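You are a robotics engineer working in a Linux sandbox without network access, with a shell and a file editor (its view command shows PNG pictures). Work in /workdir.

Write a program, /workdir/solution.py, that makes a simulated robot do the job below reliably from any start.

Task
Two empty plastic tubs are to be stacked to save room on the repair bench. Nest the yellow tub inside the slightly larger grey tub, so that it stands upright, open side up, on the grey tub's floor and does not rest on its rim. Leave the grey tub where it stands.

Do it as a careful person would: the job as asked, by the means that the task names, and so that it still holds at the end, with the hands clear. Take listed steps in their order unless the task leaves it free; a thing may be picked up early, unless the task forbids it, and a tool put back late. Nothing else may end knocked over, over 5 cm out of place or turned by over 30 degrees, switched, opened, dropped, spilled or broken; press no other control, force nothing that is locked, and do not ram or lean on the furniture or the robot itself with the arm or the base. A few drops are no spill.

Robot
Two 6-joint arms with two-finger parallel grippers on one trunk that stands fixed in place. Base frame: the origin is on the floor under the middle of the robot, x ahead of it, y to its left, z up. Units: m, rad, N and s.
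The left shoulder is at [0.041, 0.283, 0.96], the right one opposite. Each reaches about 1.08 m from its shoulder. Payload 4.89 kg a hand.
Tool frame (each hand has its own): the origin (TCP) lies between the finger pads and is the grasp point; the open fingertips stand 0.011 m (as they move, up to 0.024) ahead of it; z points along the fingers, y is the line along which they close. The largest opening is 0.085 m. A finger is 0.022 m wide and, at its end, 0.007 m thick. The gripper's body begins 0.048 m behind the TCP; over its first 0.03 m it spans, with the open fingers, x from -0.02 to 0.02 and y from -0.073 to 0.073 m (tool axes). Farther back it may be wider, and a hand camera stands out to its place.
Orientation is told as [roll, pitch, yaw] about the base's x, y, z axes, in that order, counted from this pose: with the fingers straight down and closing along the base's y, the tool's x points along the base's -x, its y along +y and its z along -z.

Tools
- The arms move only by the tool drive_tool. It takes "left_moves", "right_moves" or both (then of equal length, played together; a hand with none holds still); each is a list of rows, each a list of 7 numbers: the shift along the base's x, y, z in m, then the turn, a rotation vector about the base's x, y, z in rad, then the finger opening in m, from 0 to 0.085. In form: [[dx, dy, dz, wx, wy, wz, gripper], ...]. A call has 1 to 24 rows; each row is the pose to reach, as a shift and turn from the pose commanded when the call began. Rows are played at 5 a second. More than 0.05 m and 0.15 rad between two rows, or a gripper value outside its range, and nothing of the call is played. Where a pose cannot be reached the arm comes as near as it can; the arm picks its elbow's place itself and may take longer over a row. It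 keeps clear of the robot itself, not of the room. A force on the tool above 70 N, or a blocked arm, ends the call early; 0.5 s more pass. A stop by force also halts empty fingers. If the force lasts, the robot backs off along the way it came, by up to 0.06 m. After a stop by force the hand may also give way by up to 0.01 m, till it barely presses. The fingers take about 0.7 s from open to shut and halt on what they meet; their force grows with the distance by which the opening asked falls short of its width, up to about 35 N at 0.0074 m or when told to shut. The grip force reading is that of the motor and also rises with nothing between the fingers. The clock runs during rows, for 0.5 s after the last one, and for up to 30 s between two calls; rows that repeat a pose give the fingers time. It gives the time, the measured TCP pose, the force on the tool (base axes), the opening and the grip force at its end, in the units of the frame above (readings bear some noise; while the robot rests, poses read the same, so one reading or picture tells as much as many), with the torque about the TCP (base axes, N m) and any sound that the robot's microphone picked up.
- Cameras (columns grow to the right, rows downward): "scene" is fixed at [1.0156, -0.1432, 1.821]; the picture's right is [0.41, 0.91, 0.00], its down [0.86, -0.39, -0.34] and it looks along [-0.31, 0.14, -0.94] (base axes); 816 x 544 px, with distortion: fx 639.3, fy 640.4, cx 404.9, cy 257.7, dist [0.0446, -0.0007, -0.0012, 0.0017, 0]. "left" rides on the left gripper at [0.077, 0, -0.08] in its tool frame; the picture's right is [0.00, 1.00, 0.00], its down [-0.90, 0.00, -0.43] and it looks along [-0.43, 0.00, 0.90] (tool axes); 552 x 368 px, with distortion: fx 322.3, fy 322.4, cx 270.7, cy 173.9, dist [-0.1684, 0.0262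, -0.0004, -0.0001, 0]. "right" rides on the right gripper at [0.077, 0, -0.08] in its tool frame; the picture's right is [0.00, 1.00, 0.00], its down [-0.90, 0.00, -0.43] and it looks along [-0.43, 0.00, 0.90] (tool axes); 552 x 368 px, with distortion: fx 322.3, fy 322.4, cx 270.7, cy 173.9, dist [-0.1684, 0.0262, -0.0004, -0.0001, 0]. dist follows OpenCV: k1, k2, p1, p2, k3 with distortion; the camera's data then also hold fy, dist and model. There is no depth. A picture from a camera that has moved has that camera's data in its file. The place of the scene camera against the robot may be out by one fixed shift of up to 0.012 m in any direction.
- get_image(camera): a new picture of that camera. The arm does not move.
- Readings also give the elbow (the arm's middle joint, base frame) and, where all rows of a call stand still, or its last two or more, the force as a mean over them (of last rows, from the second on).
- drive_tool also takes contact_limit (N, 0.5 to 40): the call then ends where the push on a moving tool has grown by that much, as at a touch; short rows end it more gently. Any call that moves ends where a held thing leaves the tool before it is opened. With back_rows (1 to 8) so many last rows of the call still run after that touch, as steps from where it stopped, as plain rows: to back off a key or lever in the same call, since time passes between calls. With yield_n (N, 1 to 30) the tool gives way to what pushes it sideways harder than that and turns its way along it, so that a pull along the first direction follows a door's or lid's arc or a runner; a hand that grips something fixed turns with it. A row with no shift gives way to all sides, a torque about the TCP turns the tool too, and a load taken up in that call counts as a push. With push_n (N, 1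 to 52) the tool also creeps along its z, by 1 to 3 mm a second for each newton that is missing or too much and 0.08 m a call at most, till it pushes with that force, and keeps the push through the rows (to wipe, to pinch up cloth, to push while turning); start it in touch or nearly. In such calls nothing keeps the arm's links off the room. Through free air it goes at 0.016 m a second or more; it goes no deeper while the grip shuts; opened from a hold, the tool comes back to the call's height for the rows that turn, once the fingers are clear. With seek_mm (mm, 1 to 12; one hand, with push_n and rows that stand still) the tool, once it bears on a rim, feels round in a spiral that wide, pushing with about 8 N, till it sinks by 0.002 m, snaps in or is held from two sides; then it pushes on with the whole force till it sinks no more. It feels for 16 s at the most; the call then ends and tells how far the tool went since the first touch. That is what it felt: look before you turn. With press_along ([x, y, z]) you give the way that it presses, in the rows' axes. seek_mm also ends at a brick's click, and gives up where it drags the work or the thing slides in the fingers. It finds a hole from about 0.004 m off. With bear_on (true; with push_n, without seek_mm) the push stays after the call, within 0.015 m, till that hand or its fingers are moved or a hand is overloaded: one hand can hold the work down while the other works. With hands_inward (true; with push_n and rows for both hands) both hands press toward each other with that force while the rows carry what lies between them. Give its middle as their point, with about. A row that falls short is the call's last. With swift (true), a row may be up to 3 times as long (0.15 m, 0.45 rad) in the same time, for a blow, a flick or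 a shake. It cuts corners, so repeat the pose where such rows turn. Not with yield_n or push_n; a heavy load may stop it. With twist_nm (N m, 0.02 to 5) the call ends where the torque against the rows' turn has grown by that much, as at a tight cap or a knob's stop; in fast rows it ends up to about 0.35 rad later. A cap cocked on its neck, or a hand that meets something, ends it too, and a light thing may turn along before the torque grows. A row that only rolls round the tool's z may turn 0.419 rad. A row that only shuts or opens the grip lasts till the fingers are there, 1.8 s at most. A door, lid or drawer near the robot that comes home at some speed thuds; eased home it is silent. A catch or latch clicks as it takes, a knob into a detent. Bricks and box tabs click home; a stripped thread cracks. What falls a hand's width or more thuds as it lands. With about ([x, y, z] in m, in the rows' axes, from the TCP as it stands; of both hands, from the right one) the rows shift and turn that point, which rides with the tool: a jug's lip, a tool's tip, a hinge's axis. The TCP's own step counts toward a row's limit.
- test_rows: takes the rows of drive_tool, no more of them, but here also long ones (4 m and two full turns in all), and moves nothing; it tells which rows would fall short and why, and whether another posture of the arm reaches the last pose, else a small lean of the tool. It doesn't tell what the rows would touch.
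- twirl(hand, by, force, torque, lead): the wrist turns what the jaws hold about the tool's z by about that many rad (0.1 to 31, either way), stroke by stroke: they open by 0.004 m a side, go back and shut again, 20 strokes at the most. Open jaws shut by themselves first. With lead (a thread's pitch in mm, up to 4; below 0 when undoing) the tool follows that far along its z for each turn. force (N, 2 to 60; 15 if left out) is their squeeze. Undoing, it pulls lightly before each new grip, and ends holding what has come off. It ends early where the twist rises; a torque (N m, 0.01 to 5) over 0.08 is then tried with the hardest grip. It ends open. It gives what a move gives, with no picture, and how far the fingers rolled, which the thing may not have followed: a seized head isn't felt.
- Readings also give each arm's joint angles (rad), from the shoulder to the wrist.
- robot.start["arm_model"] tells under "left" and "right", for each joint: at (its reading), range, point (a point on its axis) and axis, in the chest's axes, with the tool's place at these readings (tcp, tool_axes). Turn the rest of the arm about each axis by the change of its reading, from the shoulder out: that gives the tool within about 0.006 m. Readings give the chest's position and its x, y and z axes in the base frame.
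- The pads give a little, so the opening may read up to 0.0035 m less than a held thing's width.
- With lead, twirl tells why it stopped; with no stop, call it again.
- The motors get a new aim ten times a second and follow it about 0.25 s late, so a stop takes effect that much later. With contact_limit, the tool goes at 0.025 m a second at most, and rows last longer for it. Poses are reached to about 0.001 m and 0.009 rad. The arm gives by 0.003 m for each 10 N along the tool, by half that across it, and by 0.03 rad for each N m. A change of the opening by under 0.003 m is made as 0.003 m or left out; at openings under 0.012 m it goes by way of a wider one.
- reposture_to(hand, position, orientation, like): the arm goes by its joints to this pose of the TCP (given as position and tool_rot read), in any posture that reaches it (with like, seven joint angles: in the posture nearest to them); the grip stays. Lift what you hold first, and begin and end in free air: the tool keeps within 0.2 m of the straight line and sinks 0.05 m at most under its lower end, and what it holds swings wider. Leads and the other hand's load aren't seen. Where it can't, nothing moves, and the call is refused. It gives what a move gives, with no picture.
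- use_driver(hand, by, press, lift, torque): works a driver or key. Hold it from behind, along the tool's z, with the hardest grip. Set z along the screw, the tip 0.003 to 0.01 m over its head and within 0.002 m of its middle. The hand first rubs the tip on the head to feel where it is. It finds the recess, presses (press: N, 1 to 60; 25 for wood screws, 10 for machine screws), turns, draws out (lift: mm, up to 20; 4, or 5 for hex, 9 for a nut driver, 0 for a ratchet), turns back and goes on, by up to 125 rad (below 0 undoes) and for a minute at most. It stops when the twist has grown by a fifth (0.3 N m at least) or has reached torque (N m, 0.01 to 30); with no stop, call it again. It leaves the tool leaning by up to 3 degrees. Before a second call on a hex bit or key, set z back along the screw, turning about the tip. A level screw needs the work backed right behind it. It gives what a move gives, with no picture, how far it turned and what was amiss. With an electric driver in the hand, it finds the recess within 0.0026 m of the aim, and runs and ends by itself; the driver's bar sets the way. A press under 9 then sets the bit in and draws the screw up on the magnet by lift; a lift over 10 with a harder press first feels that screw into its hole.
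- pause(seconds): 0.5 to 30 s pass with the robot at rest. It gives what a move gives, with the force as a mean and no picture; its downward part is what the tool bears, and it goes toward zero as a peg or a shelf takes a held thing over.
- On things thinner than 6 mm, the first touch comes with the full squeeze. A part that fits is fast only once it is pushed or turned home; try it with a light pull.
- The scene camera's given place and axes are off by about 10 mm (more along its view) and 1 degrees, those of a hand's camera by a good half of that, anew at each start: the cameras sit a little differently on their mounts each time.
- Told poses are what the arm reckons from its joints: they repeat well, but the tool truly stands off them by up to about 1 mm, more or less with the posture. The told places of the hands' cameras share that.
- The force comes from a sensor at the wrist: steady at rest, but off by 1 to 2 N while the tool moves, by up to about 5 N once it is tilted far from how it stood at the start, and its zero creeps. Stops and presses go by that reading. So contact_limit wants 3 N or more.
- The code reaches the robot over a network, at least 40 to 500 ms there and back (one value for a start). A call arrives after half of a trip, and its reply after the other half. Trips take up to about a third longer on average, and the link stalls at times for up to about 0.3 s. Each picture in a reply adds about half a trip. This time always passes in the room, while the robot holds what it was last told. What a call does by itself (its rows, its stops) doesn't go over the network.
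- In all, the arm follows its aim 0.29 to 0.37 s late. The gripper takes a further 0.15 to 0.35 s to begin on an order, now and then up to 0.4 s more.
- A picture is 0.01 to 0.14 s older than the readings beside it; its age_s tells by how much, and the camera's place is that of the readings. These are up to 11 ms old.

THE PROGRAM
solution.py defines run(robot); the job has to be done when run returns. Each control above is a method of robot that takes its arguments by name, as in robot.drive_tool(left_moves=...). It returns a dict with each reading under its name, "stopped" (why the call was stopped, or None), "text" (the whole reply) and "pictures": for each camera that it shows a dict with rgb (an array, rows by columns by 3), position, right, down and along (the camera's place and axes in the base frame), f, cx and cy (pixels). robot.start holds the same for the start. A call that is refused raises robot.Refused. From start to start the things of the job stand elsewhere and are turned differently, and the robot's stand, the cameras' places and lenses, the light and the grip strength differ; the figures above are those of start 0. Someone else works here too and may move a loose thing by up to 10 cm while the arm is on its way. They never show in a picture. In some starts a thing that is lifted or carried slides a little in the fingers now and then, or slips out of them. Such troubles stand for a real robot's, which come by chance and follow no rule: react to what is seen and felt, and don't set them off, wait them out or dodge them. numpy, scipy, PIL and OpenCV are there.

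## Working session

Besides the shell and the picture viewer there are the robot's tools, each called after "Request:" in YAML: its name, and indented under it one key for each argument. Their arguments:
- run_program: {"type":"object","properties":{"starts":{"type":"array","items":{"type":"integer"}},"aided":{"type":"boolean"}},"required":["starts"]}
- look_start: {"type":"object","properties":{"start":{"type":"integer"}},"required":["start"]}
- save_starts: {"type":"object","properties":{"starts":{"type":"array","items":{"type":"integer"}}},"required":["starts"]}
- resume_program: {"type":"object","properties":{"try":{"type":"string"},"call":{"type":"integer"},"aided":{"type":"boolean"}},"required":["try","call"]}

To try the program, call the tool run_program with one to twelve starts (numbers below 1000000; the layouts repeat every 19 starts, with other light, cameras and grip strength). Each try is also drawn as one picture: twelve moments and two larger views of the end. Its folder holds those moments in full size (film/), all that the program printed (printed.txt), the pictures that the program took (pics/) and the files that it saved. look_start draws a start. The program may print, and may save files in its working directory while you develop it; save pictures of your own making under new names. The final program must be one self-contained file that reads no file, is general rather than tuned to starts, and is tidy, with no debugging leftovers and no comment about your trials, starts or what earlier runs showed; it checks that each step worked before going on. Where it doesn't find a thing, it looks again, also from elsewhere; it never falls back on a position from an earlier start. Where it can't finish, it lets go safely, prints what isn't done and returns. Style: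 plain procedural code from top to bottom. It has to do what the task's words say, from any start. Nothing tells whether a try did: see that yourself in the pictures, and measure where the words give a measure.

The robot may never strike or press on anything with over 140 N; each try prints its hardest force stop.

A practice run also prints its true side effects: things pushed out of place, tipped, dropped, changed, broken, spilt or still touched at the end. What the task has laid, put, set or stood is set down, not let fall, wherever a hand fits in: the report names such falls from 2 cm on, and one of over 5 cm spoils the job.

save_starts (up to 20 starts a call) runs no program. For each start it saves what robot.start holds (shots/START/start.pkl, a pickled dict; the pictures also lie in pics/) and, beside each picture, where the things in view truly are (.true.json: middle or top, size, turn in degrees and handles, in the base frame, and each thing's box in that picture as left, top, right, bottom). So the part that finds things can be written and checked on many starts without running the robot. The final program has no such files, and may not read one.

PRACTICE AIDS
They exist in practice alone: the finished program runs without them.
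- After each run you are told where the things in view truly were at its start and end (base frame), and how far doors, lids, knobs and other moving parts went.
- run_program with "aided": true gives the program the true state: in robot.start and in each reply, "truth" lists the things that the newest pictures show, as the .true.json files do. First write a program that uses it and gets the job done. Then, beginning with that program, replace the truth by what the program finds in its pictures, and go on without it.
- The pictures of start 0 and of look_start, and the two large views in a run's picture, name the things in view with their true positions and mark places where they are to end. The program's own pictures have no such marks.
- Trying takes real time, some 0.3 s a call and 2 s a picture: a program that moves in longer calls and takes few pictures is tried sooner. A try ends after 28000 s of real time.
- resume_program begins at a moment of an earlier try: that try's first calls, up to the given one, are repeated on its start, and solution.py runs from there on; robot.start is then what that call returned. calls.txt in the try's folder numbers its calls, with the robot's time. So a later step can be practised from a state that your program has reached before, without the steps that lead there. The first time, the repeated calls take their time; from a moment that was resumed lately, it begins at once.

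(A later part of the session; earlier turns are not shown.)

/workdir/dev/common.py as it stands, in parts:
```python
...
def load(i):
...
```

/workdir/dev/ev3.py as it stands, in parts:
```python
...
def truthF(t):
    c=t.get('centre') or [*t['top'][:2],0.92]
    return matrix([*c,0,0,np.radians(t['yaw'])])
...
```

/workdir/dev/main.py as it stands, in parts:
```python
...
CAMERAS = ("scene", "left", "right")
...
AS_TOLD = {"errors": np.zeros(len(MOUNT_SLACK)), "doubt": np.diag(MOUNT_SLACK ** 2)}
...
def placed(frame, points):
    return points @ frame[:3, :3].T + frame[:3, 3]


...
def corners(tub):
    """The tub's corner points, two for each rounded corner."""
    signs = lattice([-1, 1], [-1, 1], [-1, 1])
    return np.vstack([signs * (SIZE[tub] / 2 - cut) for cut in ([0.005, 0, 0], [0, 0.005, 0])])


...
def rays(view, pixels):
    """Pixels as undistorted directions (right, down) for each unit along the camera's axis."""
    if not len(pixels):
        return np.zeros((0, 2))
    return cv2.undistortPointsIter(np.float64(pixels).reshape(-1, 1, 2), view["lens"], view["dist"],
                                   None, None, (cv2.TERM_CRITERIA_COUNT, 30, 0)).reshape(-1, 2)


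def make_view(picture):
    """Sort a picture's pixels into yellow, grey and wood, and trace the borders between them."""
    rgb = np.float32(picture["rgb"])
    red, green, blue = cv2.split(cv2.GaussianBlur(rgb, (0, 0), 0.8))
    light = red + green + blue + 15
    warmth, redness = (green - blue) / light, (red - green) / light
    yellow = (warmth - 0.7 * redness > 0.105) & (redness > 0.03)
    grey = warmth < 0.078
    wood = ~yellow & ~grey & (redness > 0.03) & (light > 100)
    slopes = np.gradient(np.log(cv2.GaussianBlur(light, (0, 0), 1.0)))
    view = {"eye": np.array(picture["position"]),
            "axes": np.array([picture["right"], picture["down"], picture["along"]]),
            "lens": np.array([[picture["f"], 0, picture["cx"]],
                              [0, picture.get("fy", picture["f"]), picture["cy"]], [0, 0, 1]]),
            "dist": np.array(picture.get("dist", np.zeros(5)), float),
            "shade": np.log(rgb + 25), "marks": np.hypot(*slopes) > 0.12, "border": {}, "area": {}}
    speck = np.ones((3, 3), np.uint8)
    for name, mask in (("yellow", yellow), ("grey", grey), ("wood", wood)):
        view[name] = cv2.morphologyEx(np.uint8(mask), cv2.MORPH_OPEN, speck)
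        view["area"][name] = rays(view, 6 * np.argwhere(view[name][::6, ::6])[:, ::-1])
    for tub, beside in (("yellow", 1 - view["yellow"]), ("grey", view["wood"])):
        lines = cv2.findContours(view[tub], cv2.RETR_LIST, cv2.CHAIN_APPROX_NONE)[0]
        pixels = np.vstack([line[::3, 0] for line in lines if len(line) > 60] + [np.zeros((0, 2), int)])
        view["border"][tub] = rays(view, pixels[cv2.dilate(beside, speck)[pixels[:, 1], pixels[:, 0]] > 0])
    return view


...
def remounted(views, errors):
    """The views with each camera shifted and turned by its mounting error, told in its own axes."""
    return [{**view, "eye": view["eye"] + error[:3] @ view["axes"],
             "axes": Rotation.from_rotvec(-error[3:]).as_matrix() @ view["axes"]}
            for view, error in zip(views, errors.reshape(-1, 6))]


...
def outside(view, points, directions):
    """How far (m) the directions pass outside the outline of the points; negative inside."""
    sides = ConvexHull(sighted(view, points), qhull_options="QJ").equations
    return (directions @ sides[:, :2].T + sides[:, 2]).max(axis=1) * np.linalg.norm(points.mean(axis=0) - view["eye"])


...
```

```bash
cd /workdir/dev && python - <<'E'
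s=open('main.py').read()
s=s.replace('''    yellow = (warmth - 0.7 * redness > 0.105) & (redness > 0.03)
    grey = warmth < 0.078
    wood = ~yellow & ~grey & (redness > 0.03) & (light > 100)
''','''    yellowish = (warmth - 0.7 * redness > 0.105) & (redness > 0.03)
    yellow = yellowish & (red - blue > 40)
    grey = warmth < 0.078
    wood = ~yellowish & ~grey & (redness > 0.03) & (light > 100)
''')
open('main.py','w').write(s)
E
(OMP_NUM_THREADS=1 timeout 570 python ev4.py 2>&1 | cut -c1-200 > /tmp/a.txt &  OMP_NUM_THREADS=1 timeout 570 python ev3.py '005*' > /tmp/b.txt; wait); cat /tmp/a.txt; cut -c1-170 /tmp/b.txt
```

```text
004_start10:1/1   {'grey', 'yellow'} [ 9 -4  1] yaw 0.2 tilt 0.0/0 [10 -4  2] yaw -0.1 1.6s y60/0.002 y26/0.216 g52/0.000 g8/0.792 g10/0.085 g53/0.000 g11/0.019 g10/0.105
004_start10:1/2   {'grey', 'yellow'} [ 5 -1 -1] yaw 0.1 tilt 0.0/0 [ 5 -1  1] yaw -0.2 1.6s y60/0.004 y31/0.222 g54/0.002 g10/0.018 g10/0.152 g54/0.001 g10/0.018 g18/0.274
004_start5:1/2   {'grey', 'yellow'} [ 6 -1  0] yaw -0.6 tilt 0.0/0 [ 5 -3  0] yaw -0.3 1.7s y59/0.002 y27/0.253 g53/0.012 g13/0.035 g10/0.264 g53/0.012 g15/0.021 g11/0.355
004_start5:5/1   {'grey', 'yellow'} [10  7 -2] yaw 0.2 tilt 0.0/0 [11  7  0] yaw 0.5 1.6s y51/0.005 y16/0.338 g44/0.015 g12/0.010 g25/0.028 g44/0.015 g7/0.020 g13/0.010
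005_start13:9/1   {'grey', 'yellow'} [-5 -2 -1] yaw -0.3 tilt 0.0/0 [-5 -3  1] yaw -0.3 1.3s y51/0.014 y32/0.160 g43/0.011 g13/0.047 g18/0.001 g42/0.009 g16/0.169 g9/0.003
005_start18:5/2   {'grey', 'yellow'} [ 7 -3 -2] yaw 0.3 tilt 0.0/0 [ 7 -3 -1] yaw 0.4 4.4s y59/0.021 y30/0.159 y40/0.066 y37/0.034 y24/0.266 y40/0.034 y31/0.078 y35/0.029 y22/0.313 y41/0.032 y41/0.069
005_start2:1/1   {'grey', 'yellow'} [ 0 -4  1] yaw 0.1 tilt 0.0/0 [ 0 -3  1] yaw -0.2 1.5s y50/0.005 y24/0.388 g55/0.010 g25/0.001 g11/0.199 g55/0.010 g24/0.005 g24/0.572
005_start4:1/2   {'grey', 'yellow'} [0 5 0] yaw 0.6 tilt 0.0/0 [ 0  3 -1] yaw 0.2 1.5s y55/0.017 y22/0.202 g25/0.033 g52/0.013 g14/0.222 g27/0.035 g52/0.013 g18/0.536
005_start6:1/2   {'grey', 'yellow'} [-2  4  2] yaw -0.5 tilt 0.0/0 [-1  2  1] yaw -0.0 1.4s y58/0.010 y26/0.278 g17/0.070 g57/0.005 g15/0.229 g17/0.206 g57/0.005 g25/0.398
005_start6:5/1   {'grey', 'yellow'} [10 -2 -2] yaw -0.6 tilt 0.0/0 [ 9 -2 -1] yaw -0.4 1.4s y60/0.001 y14/0.160 g11/0.396 g48/0.012 g5/0.000 g11/0.286 g47/0.011 g11/0.972
005_start7:14/2   {'grey', 'yellow'} [0 6 0] yaw -0.4 tilt 0.0/0 [0 6 1] yaw -0.1 1.4s y60/0.011 y35/0.214 g54/0.026 g21/0.058 g10/0.031 g55/0.025 g21/0.057 g10/0.030
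005_start8:1/1   {'grey', 'yellow'} [2 2 0] yaw -0.2 tilt 0.0/0 [2 2 0] yaw -0.1 1.5s y55/0.003 y23/0.188 g59/0.008 g10/0.263 g12/0.081 g59/0.009 g3/0.896 g12/0.016
bad 12 of 84 support 97.07142857142857 140s
005_start0:0   {'grey', 'yellow'} [-3 -2  0] yaw -0.5 tilt 0.0/0 [-6 -3  1] yaw -0.8 5.0s y25/0.024 y14/0.209 y24/0.034 y17/0.134 y10/0.255 y3/0.230 y13/0.111 y12/0.269 y
005_start0:1   {'grey', 'yellow'} [-1  1 -2] yaw 0.2 tilt 0.0/0 [-2 -1 -1] yaw -0.2 1.3s y60/0.003 y16/0.163 y60/0.003 g53/0.016 g53/0.016 g53/0.016 g53/0.016
005_start0:2   {'grey', 'yellow'} [ 0 -2 -2] yaw -0.0 tilt 0.0/0 [-1 -3  0] yaw -0.3 4.8s y47/0.026 y22/0.236 y47/0.026 y48/0.036 y43/0.046 y21/0.238 y17/0.154 y47/0.036 
005_start0:3 H {'grey', 'yellow'} [ 1 -1 -2] yaw -1.3 tilt 2.3/1 [-1 -3  0] yaw -0.7 1.1s y37/0.013 y37/0.013 g26/0.000 g26/0.000 g26/0.000 g26/0.000
005_start0:4 H {'grey', 'yellow'} [ 0  1 -1] yaw -0.6 tilt 1.3/1 [-1 -1  0] yaw -0.3 1.1s y33/0.010 y34/0.011 g30/0.042 g29/0.042 g30/0.042 g30/0.042
005_start0:5   {'grey', 'yellow'} [ 1 -1 -2] yaw 0.2 tilt 0.0/0 [ 0 -2 -1] yaw -0.2 1.6s y58/0.001 y30/0.197 y58/0.001 g53/0.009 g53/0.009 g28/0.083 g53/0.009 g53/0.009 g
005_start0:6   {'grey', 'yellow'} [1 0 0] yaw 0.1 tilt 0.0/0 [ 1 -1  0] yaw -0.3 1.6s y47/0.019 y25/0.094 y49/0.019 g29/0.009 g29/0.009 g14/0.055 g29/0.009 g29/0.009 g14/
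005_start0:7 H {'grey', 'yellow'} [ 1 -1 -1] yaw 0.3 tilt 1.3/1 [ 1 -2  0] yaw -0.4 1.0s y36/0.012 y33/0.013 g24/0.010 g24/0.011 g23/0.011 g24/0.011
005_start0:8 H {'grey', 'yellow'} [ 1 -2 -1] yaw 0.6 tilt 0.6/1 [ 1 -1 -1] yaw -0.1 1.1s y37/0.001 y37/0.001 g23/0.005 g23/0.005 g23/0.005 g23/0.005
005_start0:9   {'grey', 'yellow'} [ 2 -1 -2] yaw 0.2 tilt 0.0/0 [ 1 -1  0] yaw -0.1 1.3s y60/0.000 y28/0.189 y60/0.000 g51/0.011 g51/0.011 g51/0.011 g51/0.011
005_start1:0   {'grey', 'yellow'} [ 2 -6  2] yaw -0.4 tilt 0.0/0 [ 3 -8  1] yaw -0.6 1.6s y34/0.019 y18/0.146 g32/0.006 g6/0.188 g7/0.050 g32/0.006 g19/0.718 g12/0.002
005_start1:1   {'grey', 'yellow'} [-1  0  0] yaw 0.3 tilt 0.0/0 [-1 -3  1] yaw 0.0 1.4s y54/0.001 y29/0.210 y54/0.001 g56/0.002 g56/0.002 g56/0.002 g56/0.002
005_start1:2   {'grey', 'yellow'} [ 1  1 -1] yaw 0.3 tilt 0.0/0 [ 1 -1  0] yaw 0.2 4.7s y49/0.023 y26/0.129 y49/0.023 y48/0.023 y16/0.154 y24/0.175 y49/0.023 y49/0.023 y1
005_start1:3 H {'grey', 'yellow'} [-1  0  2] yaw 0.8 tilt 1.7/1 [ 1 -1  0] yaw -0.1 1.1s y37/0.008 y36/0.008 g28/0.000 g28/0.000 g28/0.000 g28/0.000
005_start1:4 H {'grey', 'yellow'} [ 0 -1  2] yaw 0.3 tilt 0.8/1 [2 0 1] yaw 0.1 1.0s y36/0.016 y36/0.014 g30/0.029 g30/0.029 g29/0.029 g29/0.029
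005_start1:5 H {'grey', 'yellow'} [0 0 2] yaw -0.2 tilt 0.8/0 [2 0 0] yaw -0.0 1.1s y36/0.016 y36/0.016 g27/0.035 g27/0.035 g27/0.035 g27/0.035
005_start1:6   {'grey', 'yellow'} [ 1 -1  0] yaw -0.3 tilt 0.0/0 [ 0 -1  0] yaw 0.1 1.3s y60/0.015 y28/0.207 y60/0.015 g60/0.023 g59/0.024 g59/0.024 g59/0.023
005_start11:0   {'grey', 'yellow'} [ 1 -1  0] yaw 0.5 tilt 0.0/0 [2 3 0] yaw -0.1 1.5s y32/0.009 y19/0.193 g31/0.000 g9/0.187 g9/0.000 g32/0.000 g17/0.333 g10/0.001
005_start11:1   {'grey', 'yellow'} [-1  3 -2] yaw -0.3 tilt 0.0/0 [0 3 0] yaw 0.1 1.3s y47/0.005 y19/0.220 y47/0.005 g59/0.000 g60/0.000 g59/0.000 g59/0.000
005_start11:2   {'grey', 'yellow'} [ 2  0 -2] yaw 0.2 tilt 0.0/0 [2 0 1] yaw 0.3 1.2s y41/0.012 y22/0.072 y41/0.012 g30/0.000 g31/0.000 g29/0.000 g31/0.000
005_start11:3   {'grey', 'yellow'} [ 1  1 -1] yaw 0.1 tilt 0.0/0 [1 0 0] yaw 0.0 1.3s y46/0.002 y19/0.222 y45/0.002 g60/0.000 g60/0.000 g60/0.000 g60/0.000
005_start11:4   {'grey', 'yellow'} [ 2 -1 -2] yaw 0.3 tilt 0.0/0 [2 0 0] yaw 0.1 1.2s y42/0.011 y23/0.075 y42/0.011 g28/0.000 g28/0.000 g28/0.000 g28/0.000
005_start11:5   {'grey', 'yellow'} [ 2  0 -1] yaw -0.1 tilt 0.0/0 [ 2 -1  0] yaw 0.1 1.3s y45/0.003 y19/0.223 y45/0.004 g58/0.000 g58/0.000 g58/0.000 g58/0.000
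005_start11:6   {'grey', 'yellow'} [ 3 -1 -1] yaw 0.1 tilt 0.0/0 [ 3 -2  0] yaw 0.4 1.2s y42/0.011 y24/0.073 y42/0.011 g27/0.000 g27/0.000 g27/0.000 g27/0.000
005_start11:7 H {'grey', 'yellow'} [ 2 -1  1] yaw 0.1 tilt 1.2/1 [ 3 -3  0] yaw 0.4 1.1s y33/0.009 y33/0.007 g25/0.000 g25/0.000 g25/0.000 g25/0.000
005_start11:8   {'grey', 'yellow'} [ 1  0 -1] yaw -0.2 tilt 0.0/0 [ 2 -2  0] yaw -0.1 1.4s y53/0.003 y12/0.159 y53/0.003 g57/0.000 g57/0.000 g57/0.000 g57/0.000
005_start11:9   {'grey', 'yellow'} [ 3 -1 -1] yaw 0.2 tilt 0.0/0 [ 4 -2  0] yaw -0.2 1.3s y41/0.008 y23/0.110 y41/0.008 g28/0.000 g29/0.000 g29/0.000 g29/0.000
005_start11:10 H {'grey', 'yellow'} [ 0 -1  2] yaw -0.7 tilt 1.8/1 [ 3 -1  0] yaw -0.6 1.1s y31/0.004 y30/0.004 g23/0.001 g23/0.001 g23/0.001 g23/0.001
005_start11:11 H {'grey', 'yellow'} [ 2 -2  0] yaw 0.1 tilt 0.9/1 [ 2 -2  0] yaw 0.0 1.1s y37/0.007 y32/0.016 g26/0.008 g26/0.007 g26/0.008 g26/0.008
005_start11:12 H {'grey', 'yellow'} [2 1 2] yaw 0.2 tilt 1.6/1 [3 0 1] yaw 0.2 1.1s y37/0.025 y34/0.004 g27/0.006 g26/0.006 g27/0.006 g27/0.006
005_start11:13   {'grey', 'yellow'} [ 4 -1 -1] yaw 0.2 tilt 0.0/0 [ 2 -1  0] yaw 0.1 1.3s y59/0.002 y28/0.150 y59/0.002 g51/0.004 g50/0.003 g51/0.003 g51/0.003
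005_start13:0   {'grey', 'yellow'} [7 1 0] yaw -1.1 tilt 0.0/0 [2 2 0] yaw -0.5 1.5s y23/0.013 y9/0.387 g26/0.000 g13/0.178 g12/0.001 g25/0.000 g12/0.410 g12/0.001
005_start13:1   {'grey', 'yellow'} [ 0 -2 -2] yaw -0.5 tilt 0.0/0 [-4 -2  0] yaw -0.3 1.3s y56/0.002 y18/0.174 y56/0.002 g52/0.000 g51/0.000 g51/0.000 g51/0.000
005_start13:2   {'grey', 'yellow'} [ 0  0 -2] yaw -0.3 tilt 0.0/0 [-3 -1  0] yaw -0.4 4.8s y44/0.033 y27/0.122 y44/0.033 y45/0.037 y19/0.141 y27/0.124 y14/0.093 y45/0.038
005_start13:3 H {'grey', 'yellow'} [0 0 0] yaw 0.0 tilt 1.1/1 [-4 -1  0] yaw -0.3 1.1s y34/0.011 y33/0.011 g15/0.000 g15/0.000 g14/0.000 g14/0.000
005_start13:4 H {'grey', 'yellow'} [-1  1 -1] yaw -0.8 tilt 0.1/1 [-3 -1  0] yaw -0.2 4.2s y34/0.029 y34/0.029 y34/0.029 y34/0.029 y16/0.164 y18/0.121 y36/0.034 y33/0.032
005_start13:5   {'grey', 'yellow'} [ 0  1 -1] yaw -0.7 tilt 0.0/0 [-1  0  0] yaw -0.2 1.2s y60/0.002 y27/0.204 y60/0.002 g51/0.000 g51/0.000 g51/0.000 g51/0.000
005_start13:6   {'grey', 'yellow'} [1 1 0] yaw -0.6 tilt 0.0/0 [-1  0  1] yaw -0.1 1.2s y43/0.013 y23/0.110 y43/0.013 g35/0.001 g36/0.001 g35/0.001 g35/0.001
005_start13:7 H {'grey', 'yellow'} [1 1 2] yaw -0.1 tilt 0.9/1 [-1  0  1] yaw -0.2 1.0s y36/0.018 y35/0.018 g31/0.001 g31/0.001 g31/0.001 g30/0.001
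005_start13:8 H {'grey', 'yellow'} [2 0 1] yaw 0.0 tilt 0.3/0 [0 0 0] yaw -0.4 1.2s y32/0.004 y31/0.004 g18/0.014 g19/0.015 g3/0.009 g21/0.015 g21/0.014 g4/0.010
005_start13:9   {'grey', 'yellow'} [ 0  0 -1] yaw 0.1 tilt 0.0/0 [0 0 0] yaw -0.2 1.1s y54/0.003 y28/0.162 y55/0.003 g48/0.005 g48/0.005 g48/0.005 g48/0.005
005_start18:0   {'grey', 'yellow'} [ 1  1 -1] yaw 0.7 tilt 0.0/0 [ 3 -1 -1] yaw 0.2 1.5s y31/0.000 y16/0.146 g32/0.000 g19/0.005 g9/0.227 g31/0.000 g27/0.006 g16/0.495
005_start18:1   {'grey', 'yellow'} [ 3  3 -1] yaw 1.0 tilt 0.0/0 [7 0 0] yaw 0.4 1.2s y60/0.001 y16/0.167 y60/0.001 g49/0.000 g48/0.000 g49/0.000 g49/0.000
005_start18:2   {'grey', 'yellow'} [ 3 -1 -1] yaw 0.6 tilt 0.0/0 [ 5 -3  0] yaw 0.5 4.4s y44/0.032 y16/0.199 y44/0.032 y46/0.030 y19/0.169 y11/0.393 y46/0.029 y46/0.031 y
005_start18:3 H {'grey', 'yellow'} [ 2 -3  3] yaw -0.4 tilt 1.2/1 [ 4 -3  0] yaw 0.2 1.0s y33/0.016 y31/0.016 g17/0.001 g17/0.001 g17/0.001 g17/0.001
005_start18:4 H {'grey', 'yellow'} [ 2 -1  2] yaw 0.7 tilt 0.8/1 [ 2 -2  1] yaw 0.4 1.0s y35/0.006 y35/0.004 g25/0.020 g25/0.020 g25/0.020 g25/0.020
005_start18:5   {'grey', 'yellow'} [ 3 -1  0] yaw -0.2 tilt 0.0/0 [3 0 1] yaw 0.2 1.5s y60/0.001 y13/0.147 y60/0.001 g50/0.012 g50/0.012 g22/0.004 g51/0.012 g49/0.012 g50
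005_start2:0   {'grey', 'yellow'} [11  4 -4] yaw 0.5 tilt 0.0/0 [11  4  0] yaw 0.0 4.5s y32/0.026 y16/0.144 y31/0.027 y18/0.124 y27/0.171 y17/0.205 y31/0.025 y17/0.302 y1
005_start2:1   {'grey', 'yellow'} [ 8 -4  0] yaw -0.2 tilt 0.0/0 [ 6 -3  0] yaw -0.3 1.2s y49/0.002 y23/0.159 y49/0.001 g55/0.010 g55/0.010 g55/0.010 g55/0.010
005_start2:2   {'grey', 'yellow'} [ 7  0 -2] yaw -0.2 tilt 0.0/0 [6 0 0] yaw -0.1 1.1s y49/0.005 y13/0.150 y49/0.005 g15/0.000 g15/0.000 g15/0.000 g13/0.000
005_start2:3 H {'grey', 'yellow'} [ 4 -1  1] yaw -0.5 tilt 0.2/1 [7 0 0] yaw -0.1 0.9s y41/0.004 y41/0.004 g15/0.000 g15/0.000 g15/0.000 g15/0.000
005_start2:4 H {'grey', 'yellow'} [ 3 -1  4] yaw 0.3 tilt 0.3/1 [ 7 -1  0] yaw -0.0 1.0s y39/0.003 y39/0.003 g28/0.000 g28/0.000 g28/0.000 g28/0.000
005_start2:5   {'grey', 'yellow'} [ 6 -2 -1] yaw 0.2 tilt 0.0/0 [ 5 -2  0] yaw -0.3 1.2s y58/0.000 y27/0.180 y58/0.000 g53/0.004 g53/0.004 g53/0.004 g53/0.004
005_start2:6   {'grey', 'yellow'} [ 6 -2  0] yaw -0.1 tilt 0.0/0 [ 6 -4  1] yaw -0.6 1.2s y46/0.001 y24/0.088 y46/0.001 g35/0.006 g35/0.006 g36/0.006 g36/0.006
005_start2:7 H {'grey', 'yellow'} [ 4 -3  0] yaw -0.7 tilt 0.7/1 [ 6 -4  0] yaw -0.4 1.1s y39/0.016 y38/0.018 g28/0.014 g16/0.018 g28/0.014 g28/0.014
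005_start2:8 H {'grey', 'yellow'} [ 1 -2  0] yaw -0.8 tilt 0.4/1 [ 2 -3  0] yaw -0.5 1.3s y29/0.012 y25/0.008 g28/0.009 g27/0.008 g7/0.032 g28/0.009 g28/0.009 g9/0.018
005_start2:9 H {'grey', 'yellow'} [ 1 -4 -1] yaw -0.1 tilt 0.2/1 [ 2 -4  0] yaw -0.6 1.3s y30/0.011 y31/0.020 g27/0.020 g27/0.020 g11/0.017 g27/0.020 g27/0.020 g10/0.030
005_start2:10   {'grey', 'yellow'} [ 3 -3  0] yaw 0.0 tilt 0.0/0 [ 2 -3  0] yaw -0.4 1.2s y60/0.001 y28/0.151 y60/0.001 g48/0.002 g48/0.002 g48/0.002 g48/0.002
005_start3:0   {'grey', 'yellow'} [-5 -1  0] yaw -0.3 tilt 0.0/0 [-2 -3  2] yaw -0.0 1.4s y26/0.001 y16/0.147 g32/0.000 g12/0.199 g15/0.008 g33/0.000 g16/0.707 g14/0.008
005_start3:1   {'grey', 'yellow'} [ 2 -2 -1] yaw -0.6 tilt 0.0/0 [ 1 -4  1] yaw -0.4 1.2s y58/0.002 y28/0.223 y58/0.002 g56/0.021 g57/0.021 g56/0.021 g57/0.021
005_start3:2   {'grey', 'yellow'} [ 2 -2 -3] yaw 0.1 tilt 0.0/0 [ 2 -4  0] yaw -0.1 4.1s y48/0.027 y24/0.136 y48/0.027 y48/0.029 y48/0.029 y10/0.231 y46/0.033 y48/0.029 y
005_start3:3 H {'grey', 'yellow'} [ 2 -3 -1] yaw -0.1 tilt 1.4/1 [ 1 -4  0] yaw -0.1 1.0s y39/0.008 y39/0.008 g24/0.000 g24/0.000 g24/0.000 g24/0.000
005_start3:4 H {'grey', 'yellow'} [ 1 -2  1] yaw -0.1 tilt 0.3/1 [ 2 -4  0] yaw -0.1 0.9s y38/0.009 y38/0.009 g27/0.000 g27/0.000 g27/0.000 g27/0.000
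005_start3:5   {'grey', 'yellow'} [ 3 -1 -1] yaw -0.3 tilt 0.0/0 [ 2 -2  0] yaw -0.3 1.1s y58/0.001 y12/0.162 y58/0.001 g55/0.019 g55/0.019 g55/0.019 g55/0.019
005_start3:6   {'grey', 'yellow'} [2 0 0] yaw 0.1 tilt 0.0/0 [ 1 -2  1] yaw -0.3 4.0s y45/0.060 y10/0.203 y45/0.060 y45/0.061 y31/0.078 y24/0.139 y20/0.177 y45/0.061 y19/
005_start3:7 H {'grey', 'yellow'} [ 2 -2 -1] yaw 0.6 tilt 1.0/1 [ 1 -2  0] yaw -0.3 4.0s y31/0.033 y31/0.033 y31/0.033 y31/0.033 y20/0.083 y16/0.098 y31/0.033 y31/0.033 y
005_start3:8 H {'grey', 'yellow'} [ 1 -3  0] yaw 0.3 tilt 1.1/1 [ 1 -4  0] yaw -0.4 1.0s y39/0.012 y39/0.008 g28/0.024 g29/0.024 g27/0.024 g28/0.024
005_start3:9   {'grey', 'yellow'} [ 2 -3  0] yaw -0.5 tilt 0.0/0 [ 2 -3  0] yaw -0.2 1.2s y60/0.007 y26/0.196 y59/0.007 g55/0.021 g55/0.019 g55/0.019 g55/0.019
005_start4:0   {'grey', 'yellow'} [ 5  1 -1] yaw -0.1 tilt 0.0/0 [ 6  3 -1] yaw -0.5 1.3s y25/0.006 y11/0.415 g23/0.056 g23/0.001 g12/0.248 g23/0.055 g23/0.001 g14/0.329
005_start4:1   {'grey', 'yellow'} [ 6 -4 -1] yaw 0.3 tilt 0.0/0 [ 4 -3 -1] yaw -0.3 1.2s y56/0.008 y12/0.143 y56/0.008 g51/0.012 g53/0.012 g51/0.012 g52/0.012
005_start4:2   {'grey', 'yellow'} [ 1  0 -2] yaw 0.3 tilt 0.0/0 [ 1 -1 -1] yaw -0.3 4.1s y43/0.023 y20/0.139 y43/0.023 y44/0.023 y33/0.027 y30/0.112 y22/0.085 y42/0.023 y
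005_start4:3 H {'grey', 'yellow'} [1 0 0] yaw 0.2 tilt 1.2/1 [ 0 -1  0] yaw -0.5 1.0s y32/0.005 y32/0.005 g21/0.001 g21/0.001 g21/0.001 g21/0.001
005_start4:4 H {'grey', 'yellow'} [ 1 -1 -1] yaw -0.5 tilt 0.4/0 [ 1 -2  0] yaw -0.3 1.0s y35/0.004 y35/0.004 g26/0.000 g26/0.000 g26/0.000 g26/0.000
005_start4:5   {'grey', 'yellow'} [ 1 -2  0] yaw 0.3 tilt 0.0/0 [ 1 -2 -1] yaw -0.1 1.1s y55/0.002 y13/0.144 y55/0.002 g53/0.000 g53/0.000 g54/0.000 g54/0.000
005_start4:6   {'grey', 'yellow'} [ 0 -2  1] yaw 0.3 tilt 0.0/0 [ 0 -2  0] yaw -0.2 4.2s y46/0.035 y24/0.125 y46/0.035 y46/0.036 y15/0.240 y20/0.210 y26/0.069 y46/0.036 y
005_start4:7 H {'grey', 'yellow'} [ 1 -2  1] yaw 0.4 tilt 1.0/1 [ 0 -3  0] yaw -0.2 4.0s y36/0.026 y36/0.026 y36/0.026 y13/0.160 y18/0.093 y13/0.244 y36/0.026 y17/0.151 y
005_start4:8 H {'grey', 'yellow'} [-1 -2 -1] yaw -0.6 tilt 0.7/1 [ 1 -4  0] yaw -0.0 1.0s y31/0.009 y31/0.009 g26/0.019 g26/0.019 g26/0.019 g26/0.019
005_start4:9   {'grey', 'yellow'} [ 1 -3 -1] yaw 0.6 tilt 0.0/0 [ 1 -3  0] yaw -0.1 1.1s y56/0.001 y27/0.184 y56/0.001 g50/0.002 g49/0.002 g49/0.002 g49/0.002
005_start6:0   {'grey', 'yellow'} [0 2 0] yaw 0.1 tilt 0.0/0 [ 0  2 -1] yaw -0.2 1.5s y41/0.017 y10/0.176 g44/0.000 g14/0.001 g14/0.250 g43/0.000 g44/0.000 g13/0.438
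005_start6:1   {'grey', 'yellow'} [ 2  0 -2] yaw -0.4 tilt 0.0/0 [ 1  0 -1] yaw -0.1 1.2s y60/0.000 y27/0.229 y60/0.000 g57/0.004 g57/0.004 g57/0.004 g57/0.004
005_start6:2   {'grey', 'yellow'} [1 1 0] yaw -0.2 tilt 0.0/0 [1 1 0] yaw -0.0 1.2s y52/0.015 y25/0.140 y52/0.015 g24/0.004 g23/0.004 g22/0.003 g23/0.004
005_start6:3 H {'grey', 'yellow'} [0 1 1] yaw -0.5 tilt 1.2/1 [ 0 -1  0] yaw 0.3 1.0s y41/0.010 y41/0.010 g22/0.004 g23/0.004 g22/0.004 g22/0.004
005_start6:4 H {'grey', 'yellow'} [ 1  4 -1] yaw 0.1 tilt 2.4/2 [1 3 0] yaw 0.1 1.0s y37/0.015 y37/0.012 g30/0.009 g31/0.009 g30/0.009 g30/0.009
005_start6:5   {'grey', 'yellow'} [ 2  2 -1] yaw 0.3 tilt 0.0/0 [ 1  2 -1] yaw 0.1 1.2s y59/0.002 y28/0.205 y59/0.001 g54/0.009 g54/0.009 g53/0.009 g54/0.009
005_start7:0   {'grey', 'yellow'} [ 1  3 -1] yaw 0.2 tilt 0.0/0 [1 2 0] yaw -0.2 1.4s y40/0.006 y18/0.200 g32/0.001 g22/0.047 g17/0.206 g32/0.000 g22/0.048 g11/0.232
005_start7:1   {'grey', 'yellow'} [ 3  1 -1] yaw -0.4 tilt 0.0/0 [ 1 -1  0] yaw -0.1 1.2s y50/0.006 y24/0.208 y50/0.006 g59/0.000 g59/0.000 g59/0.000 g59/0.000
005_start7:2   {'grey', 'yellow'} [ 0  0 -1] yaw -0.3 tilt 0.0/0 [-1 -1  0] yaw 0.1 4.3s y46/0.024 y24/0.109 y46/0.024 y46/0.024 y16/0.142 y15/0.184 y13/0.191 y42/0.025 y
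005_start7:3   {'grey', 'yellow'} [ 1  1 -1] yaw -0.1 tilt 0.0/0 [ 0 -1  0] yaw -0.1 4.2s y49/0.028 y17/0.261 y49/0.027 y44/0.030 y49/0.028 y21/0.220 y16/0.205 y43/0.032 
005_start7:4   {'grey', 'yellow'} [1 0 0] yaw -0.1 tilt 0.0/0 [ 0 -1  0] yaw -0.0 4.3s y48/0.025 y25/0.110 y48/0.025 y48/0.025 y21/0.106 y15/0.154 y25/0.214 y40/0.028 y29
005_start7:5 H {'grey', 'yellow'} [1 0 0] yaw -0.5 tilt 0.4/1 [ 0 -1  0] yaw -0.1 1.0s y35/0.015 y35/0.015 g21/0.000 g21/0.000 g21/0.000 g21/0.000
005_start7:6   {'grey', 'yellow'} [ 0  0 -1] yaw 0.1 tilt 0.0/0 [ 1 -1  0] yaw -0.0 4.0s y52/0.023 y29/0.227 y51/0.023 y50/0.025 y42/0.055 y30/0.265 y17/0.232 y50/0.025 y
005_start7:7   {'grey', 'yellow'} [ 2 -1 -1] yaw 0.2 tilt 0.0/0 [ 2 -3  0] yaw -0.2 1.1s y48/0.014 y24/0.091 y48/0.013 g33/0.004 g33/0.004 g33/0.004 g33/0.004
005_start7:8   {'grey', 'yellow'} [ 2  0 -1] yaw -0.2 tilt 0.0/0 [ 1 -2  1] yaw -0.1 1.1s y51/0.009 y28/0.224 y51/0.009 g59/0.000 g59/0.000 g59/0.000 g59/0.000
005_start7:9   {'grey', 'yellow'} [ 3 -1  0] yaw 0.2 tilt 0.0/0 [ 2 -2  0] yaw -0.0 1.1s y48/0.017 y25/0.095 y48/0.017 g33/0.006 g33/0.006 g33/0.006 g33/0.006
005_start7:10   {'grey', 'yellow'} [ 2  0 -1] yaw -0.2 tilt 0.0/0 [ 2 -2  1] yaw -0.1 1.1s y51/0.002 y28/0.212 y52/0.002 g59/0.000 g59/0.000 g59/0.000 g59/0.000
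005_start7:11   {'grey', 'yellow'} [ 2 -1 -1] yaw 0.0 tilt 0.0/0 [ 2 -3  1] yaw -0.0 1.1s y47/0.019 y25/0.094 y47/0.020 g32/0.010 g32/0.010 g32/0.010 g32/0.010
005_start7:12 H {'grey', 'yellow'} [ 2 -2  1] yaw -0.5 tilt 1.1/1 [ 2 -3  0] yaw -0.1 0.9s y36/0.011 y36/0.011 g30/0.006 g30/0.006 g30/0.006 g30/0.006
005_start7:13 H {'grey', 'yellow'} [ 2 -2  0] yaw 0.4 tilt 0.2/0 [ 2 -2  0] yaw -0.1 0.9s y36/0.008 y36/0.009 g25/0.027 g25/0.027 g25/0.027 g25/0.027
005_start8:0   {'grey', 'yellow'} [1 3 0] yaw -0.7 tilt 0.0/0 [-1  3  0] yaw -0.4 4.0s y33/0.048 y22/0.232 y33/0.041 y33/0.045 y13/0.272 y12/0.146 y32/0.040 y30/0.051 y15
005_start8:1   {'grey', 'yellow'} [3 3 0] yaw -0.2 tilt 0.0/0 [2 1 0] yaw -0.1 1.2s y55/0.003 y17/0.157 y55/0.003 g58/0.001 g58/0.001 g58/0.001 g58/0.001
005_start8:2   {'grey', 'yellow'} [ 3  1 -1] yaw -0.6 tilt 0.0/0 [ 3  1 -1] yaw -0.4 1.2s y46/0.018 y10/0.144 y46/0.018 g33/0.002 g33/0.002 g33/0.002 g32/0.002
005_start8:3 H {'grey', 'yellow'} [3 0 1] yaw -0.8 tilt 1.1/1 [ 4  2 -1] yaw -0.6 1.0s y33/0.009 y32/0.009 g34/0.002 g33/0.002 g34/0.002 g34/0.002
005_start8:4 H {'grey', 'yellow'} [3 2 0] yaw -0.3 tilt 1.0/0 [2 2 0] yaw -0.4 1.0s y34/0.011 y33/0.012 g23/0.016 g23/0.016 g24/0.016 g23/0.016
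005_start8:5   {'grey', 'yellow'} [ 3  1 -2] yaw -0.1 tilt 0.0/0 [2 2 0] yaw -0.2 1.1s y60/0.001 y33/0.157 y60/0.001 g55/0.025 g55/0.025 g55/0.025 g55/0.025
005_start9:0   {'grey', 'yellow'} [-1  4 -1] yaw 0.1 tilt 0.0/0 [-2  4  1] yaw -0.2 4.3s y34/0.046 y18/0.235 y33/0.050 y7/0.290 y18/0.239 y13/0.250 y35/0.046 y9/0.293 y10
005_start9:1   {'grey', 'yellow'} [ 1  0 -2] yaw 0.2 tilt 0.0/0 [ 1 -1  0] yaw -0.2 1.2s y55/0.002 y24/0.200 y55/0.002 g58/0.000 g58/0.000 g58/0.000 g58/0.000
005_start9:2   {'grey', 'yellow'} [-2  1  1] yaw -0.1 tilt 0.0/0 [-3 -1  1] yaw -0.5 1.2s y46/0.017 y24/0.115 y46/0.017 g30/0.003 g29/0.003 g29/0.003 g28/0.003
005_start9:3   {'grey', 'yellow'} [ 1  0 -1] yaw 0.1 tilt 0.0/0 [ 1 -1  0] yaw -0.2 1.2s y57/0.003 y25/0.203 y57/0.003 g58/0.000 g58/0.000 g58/0.000 g58/0.000
005_start9:4   {'grey', 'yellow'} [ 1 -3 -1] yaw 0.5 tilt 0.0/0 [ 1 -3  0] yaw 0.1 1.1s y46/0.020 y28/0.085 y47/0.020 g33/0.019 g32/0.019 g32/0.019 g32/0.019
005_start9:5 H {'grey', 'yellow'} [ 2 -2  0] yaw -0.2 tilt 0.7/1 [ 1 -3  0] yaw -0.2 1.3s y34/0.007 y34/0.007 g24/0.005 g24/0.005 g0/0.042 g24/0.005 g24/0.005 g4/0.068
005_start9:6 H {'grey', 'yellow'} [ 2 -2 -1] yaw 0.3 tilt 0.6/1 [ 1 -3  0] yaw -0.3 1.0s y35/0.010 y36/0.009 g27/0.014 g27/0.014 g27/0.014 g27/0.014
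005_start9:7   {'grey', 'yellow'} [ 1 -2 -1] yaw -0.3 tilt 0.0/0 [ 1 -2  0] yaw -0.2 1.2s y60/0.001 y28/0.182 y60/0.001 g54/0.015 g54/0.014 g54/0.015 g54/0.015
```

```bash
cd /workdir/dev && python show.py 005_start3:6 005_start9:0 005_start13:4 | cut -c1-150
```

```text
005_start3:6   {'yellow', 'grey'} [2 0 1] yaw 0.2 tilt 0.0/0 [ 0 -2  1] yaw -0.3 4.4s y44/0.061 y25/0.146 y44/0.061 y44/0.061 y32/0.115 y19/0.152 y16/
005_start9:0   {'yellow', 'grey'} [-1  4 -1] yaw 0.1 tilt 0.0/0 [-2  4  1] yaw -0.2 4.8s y34/0.046 y18/0.235 y33/0.050 y7/0.290 y18/0.239 y13/0.250 y3
005_start13:4 H {'yellow', 'grey'} [ 0  1 -2] yaw -1.0 tilt 0.4/1 [-2 -1  0] yaw -0.1 4.2s y34/0.029 y34/0.029 y34/0.029 y34/0.029 y16/0.155 y17/0.089
```

View /tmp/s.png

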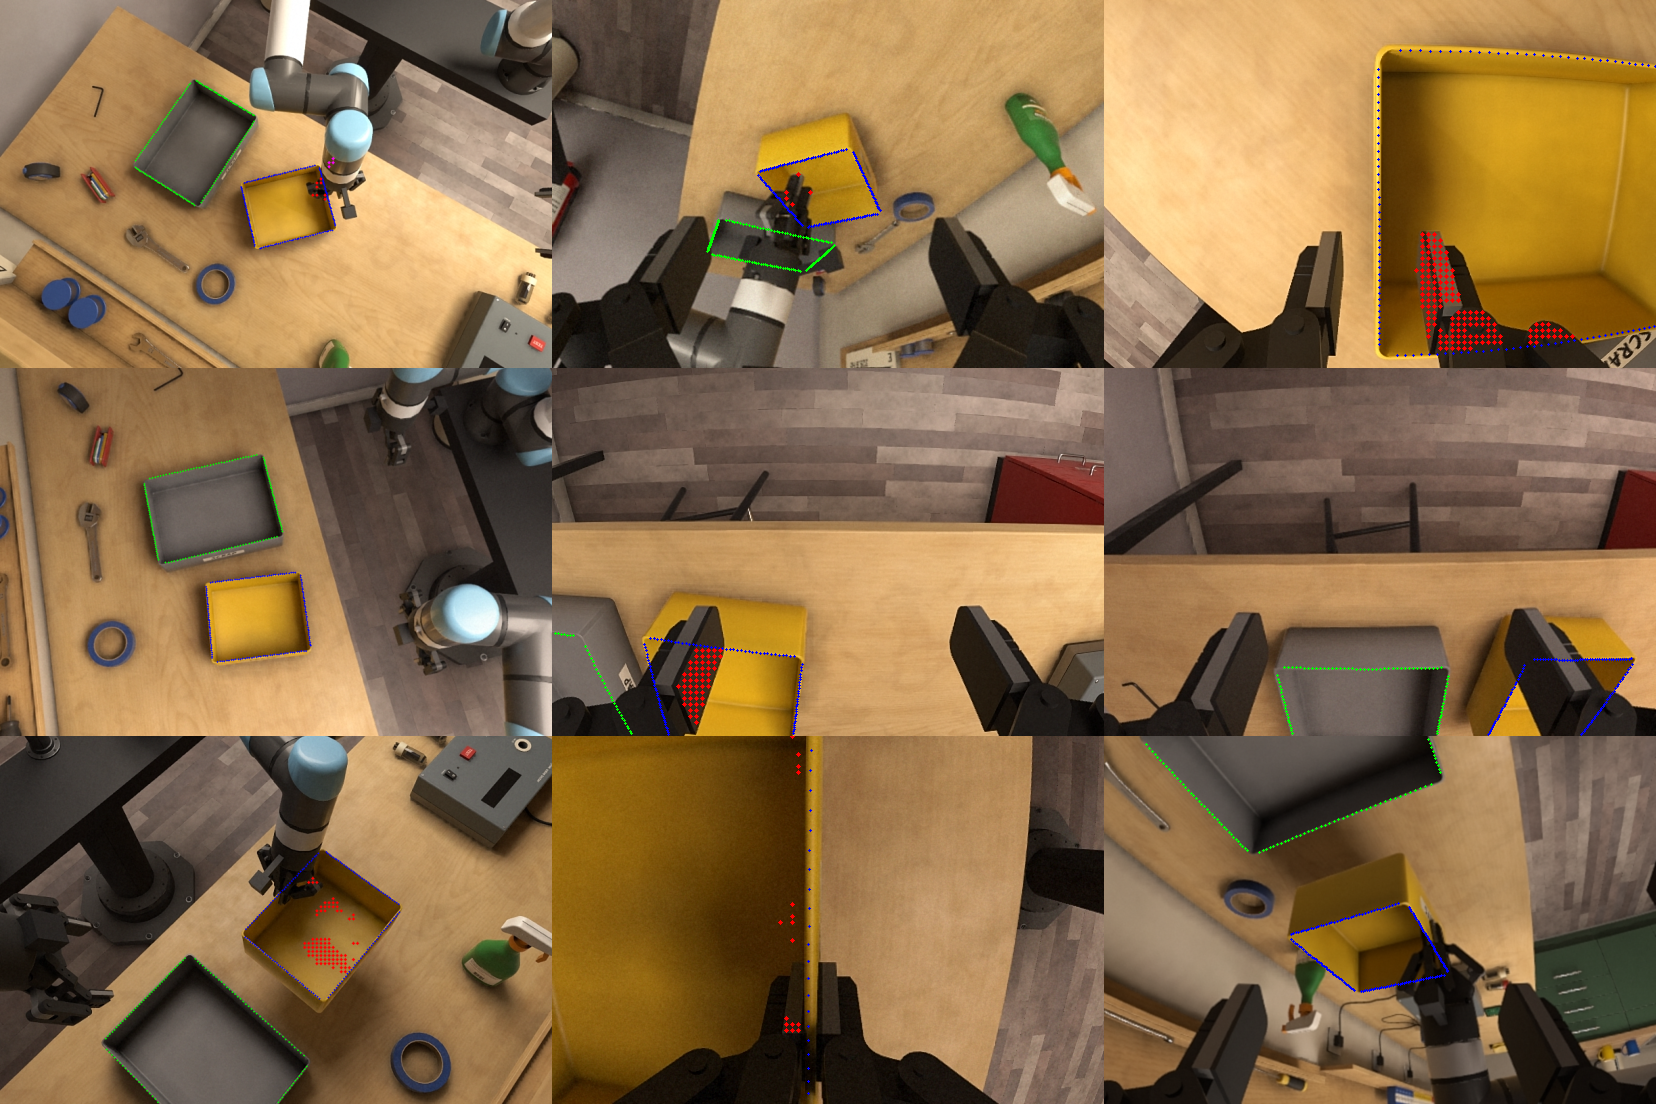

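```bash
cd /workdir/dev && cat > t7.py <<'E'
from ev3 import *
import glob
for f in sorted(glob.glob('/workdir/runs/00[45]*/log.pkl')):
    LL=pickle.load(open(f,'rb'))
    out={c:[[],[],[],[]] for c in CAMERAS}
    for k in range(1,min(len(LL)-1,9)):
        L=LL[k]; N=LL[k+1]
        T=L['T'].get('frets tub')
        if not T or T.get('tilt',0)>3: continue
        Y=truthF(T); G=truthF(L['T']['scrap tape tub'])
        V=remounted([make_view(L['pics'][c]) for c in CAMERAS],LL[-1].get('mounts',AS_TOLD)['errors'])
        for c,v in zip(CAMERAS,V):
            r,g,b=cv2.split(cv2.GaussianBlur(np.float32(L['pics'][c]['rgb']),(0,0),0.8)); li=r+g+b+15
            s=((g-b)-0.7*(r-g))/li
            P=6*np.argwhere(((v['yellow']|v['wood'])>0)[::6,::6]); R=rays(v,P[:,::-1])
            whole=placed(Y,corners('yellow')); d=outside(v,whole[corners('yellow')[:,2]>0],R); d2=outside(v,whole,R)
            S=s[P[:,0],P[:,1]]; Li=li[P[:,0],P[:,1]]
            out[c][0].append(S[(d<-0.012)&(Li>200)]); out[c][1].append(S[(d2>0.015)&(d2<0.15)&(Li>200)])
            w=v['wood'][P[:,0],P[:,1]]>0
            out[c][2].append(Li[(d<-0.012)&w]); out[c][3].append(Li[(d2>0.015)&(d2<0.15)&w])
    pc=lambda a,q,m=1000:(np.percentile(np.concatenate(a),q)*m).round().astype(int) if sum(map(len,a)) else ''
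    print(f.split('/')[-2],' | '.join('%s Y%s W%s fl%s wl%s'%(c[0],pc(o[0],[2,10]),pc(o[1],[50,99]),pc(o[2],[75],1),pc(o[3],[5,25],1)) for c,o in out.items()))
E
OMP_NUM_THREADS=1 python t7.py | cut -c1-220
```

```text
004_start0 s Y[ 93 107] W[41 55] fl[331] wl[150 297] | l Y[177 190] W[47 56] fl[221] wl[293 461] | r Y[168 184] W[47 58] fl[157] wl[137 309]
004_start10 s Y[128 137] W[46 54] fl[239] wl[193 400] | l Y[167 187] W[58 65] fl[159] wl[172 390] | r Y[139 159] W[51 61] fl[175] wl[127 293]
004_start11 s Y[171 205] W[62 72] fl[326] wl[267 354] | l Y[200 208] W[48 57] fl wl[267 337] | r Y[169 187] W[41 54] fl[178] wl[236 389]
004_start13 s Y[ 72 114] W[44 57] fl[299] wl[154 327] | l Y[158 177] W[45 59] fl[159] wl[283 355] | r Y[ 95 110] W[44 55] fl[319] wl[158 256]
004_start18 s Y[113 123] W[39 49] fl[251] wl[142 268] | l Y[166 181] W[41 52] fl[119] wl[253 333] | r Y[166 175] W[44 53] fl[130] wl[142 283]
004_start2 s Y[172 187] W[63 75] fl[462] wl[259 333] | l Y[188 215] W[64 75] fl[373] wl[150 366] | r Y[102 115] W[47 59] fl[496] wl[187 311]
004_start5 s Y[133 151] W[46 58] fl[318] wl[170 319] | l Y[161 191] W[47 56] fl[193] wl[234 344] | r Y[178 191] W[44 55] fl[154] wl[272 446]
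005_start0 s Y[109 117] W[41 55] fl[275] wl[142 290] | l Y[183 197] W[48 56] fl[188] wl[122 437] | r Y[179 193] W[47 58] fl[162] wl[151 339]
005_start1 s Y[120 136] W[49 59] fl[228] wl[165 374] | l Y[189 200] W[52 65] fl[177] wl[367 436] | r Y[167 190] W[50 64] fl wl[149 316]
005_start11 s Y[166 203] W[63 72] fl[341] wl[265 391] | l Y[196 208] W[50 58] fl[103] wl[293 373] | r Y[159 182] W[44 54] fl[201] wl[293 433]
005_start13 s Y[ 94 113] W[44 57] fl[331] wl[152 314] | l Y[158 175] W[44 58] fl[161] wl[263 343] | r Y[161 181] W[46 55] fl[244] wl[155 269]
005_start18 s Y[108 118] W[39 49] fl[240] wl[133 269] | l Y[172 185] W[42 52] fl[123] wl[265 349] | r Y[174 185] W[45 53] fl[142] wl[150 297]
005_start2 s Y[186 202] W[63 75] fl[192] wl[234 320] | l Y[203 217] W[63 75] fl[114] wl[174 360] | r Y[152 174] W[48 59] fl[228] wl[155 284]
005_start3 s Y[143 158] W[54 66] fl[165] wl[225 409] | l Y[184 201] W[58 71] fl[208] wl[113 410] | r Y[171 195] W[54 68] fl[202] wl[132 427]
005_start4 s Y[110 123] W[53 65] fl[281] wl[156 319] | l Y[178 195] W[53 65] fl[162] wl[291 397] | r Y[108 121] W[52 62] fl[313] wl[146 247]
005_start6 s Y[127 137] W[55 66] fl[154] wl[179 303] | l Y[181 192] W[60 68] fl[158] wl[176 362] | r Y[169 183] W[51 61] fl wl[155 291]
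005_start7 s Y[105 121] W[49 57] fl[325] wl[240 431] | l Y[148 181] W[60 66] fl[182] wl[292 406] | r Y[149 176] W[52 59] fl[114] wl[151 364]
005_start8 s Y[121 144] W[43 53] fl[296] wl[213 373] | l Y[170 205] W[51 59] fl[132] wl[279 414] | r Y[181 192] W[47 54] fl[166] wl[203 443]
005_start9 s Y[143 161] W[46 54] fl[307] wl[234 365] | l Y[194 207] W[49 56] fl[123] wl[278 388] | r Y[157 178] W[35 45] fl[171] wl[173 427]
```

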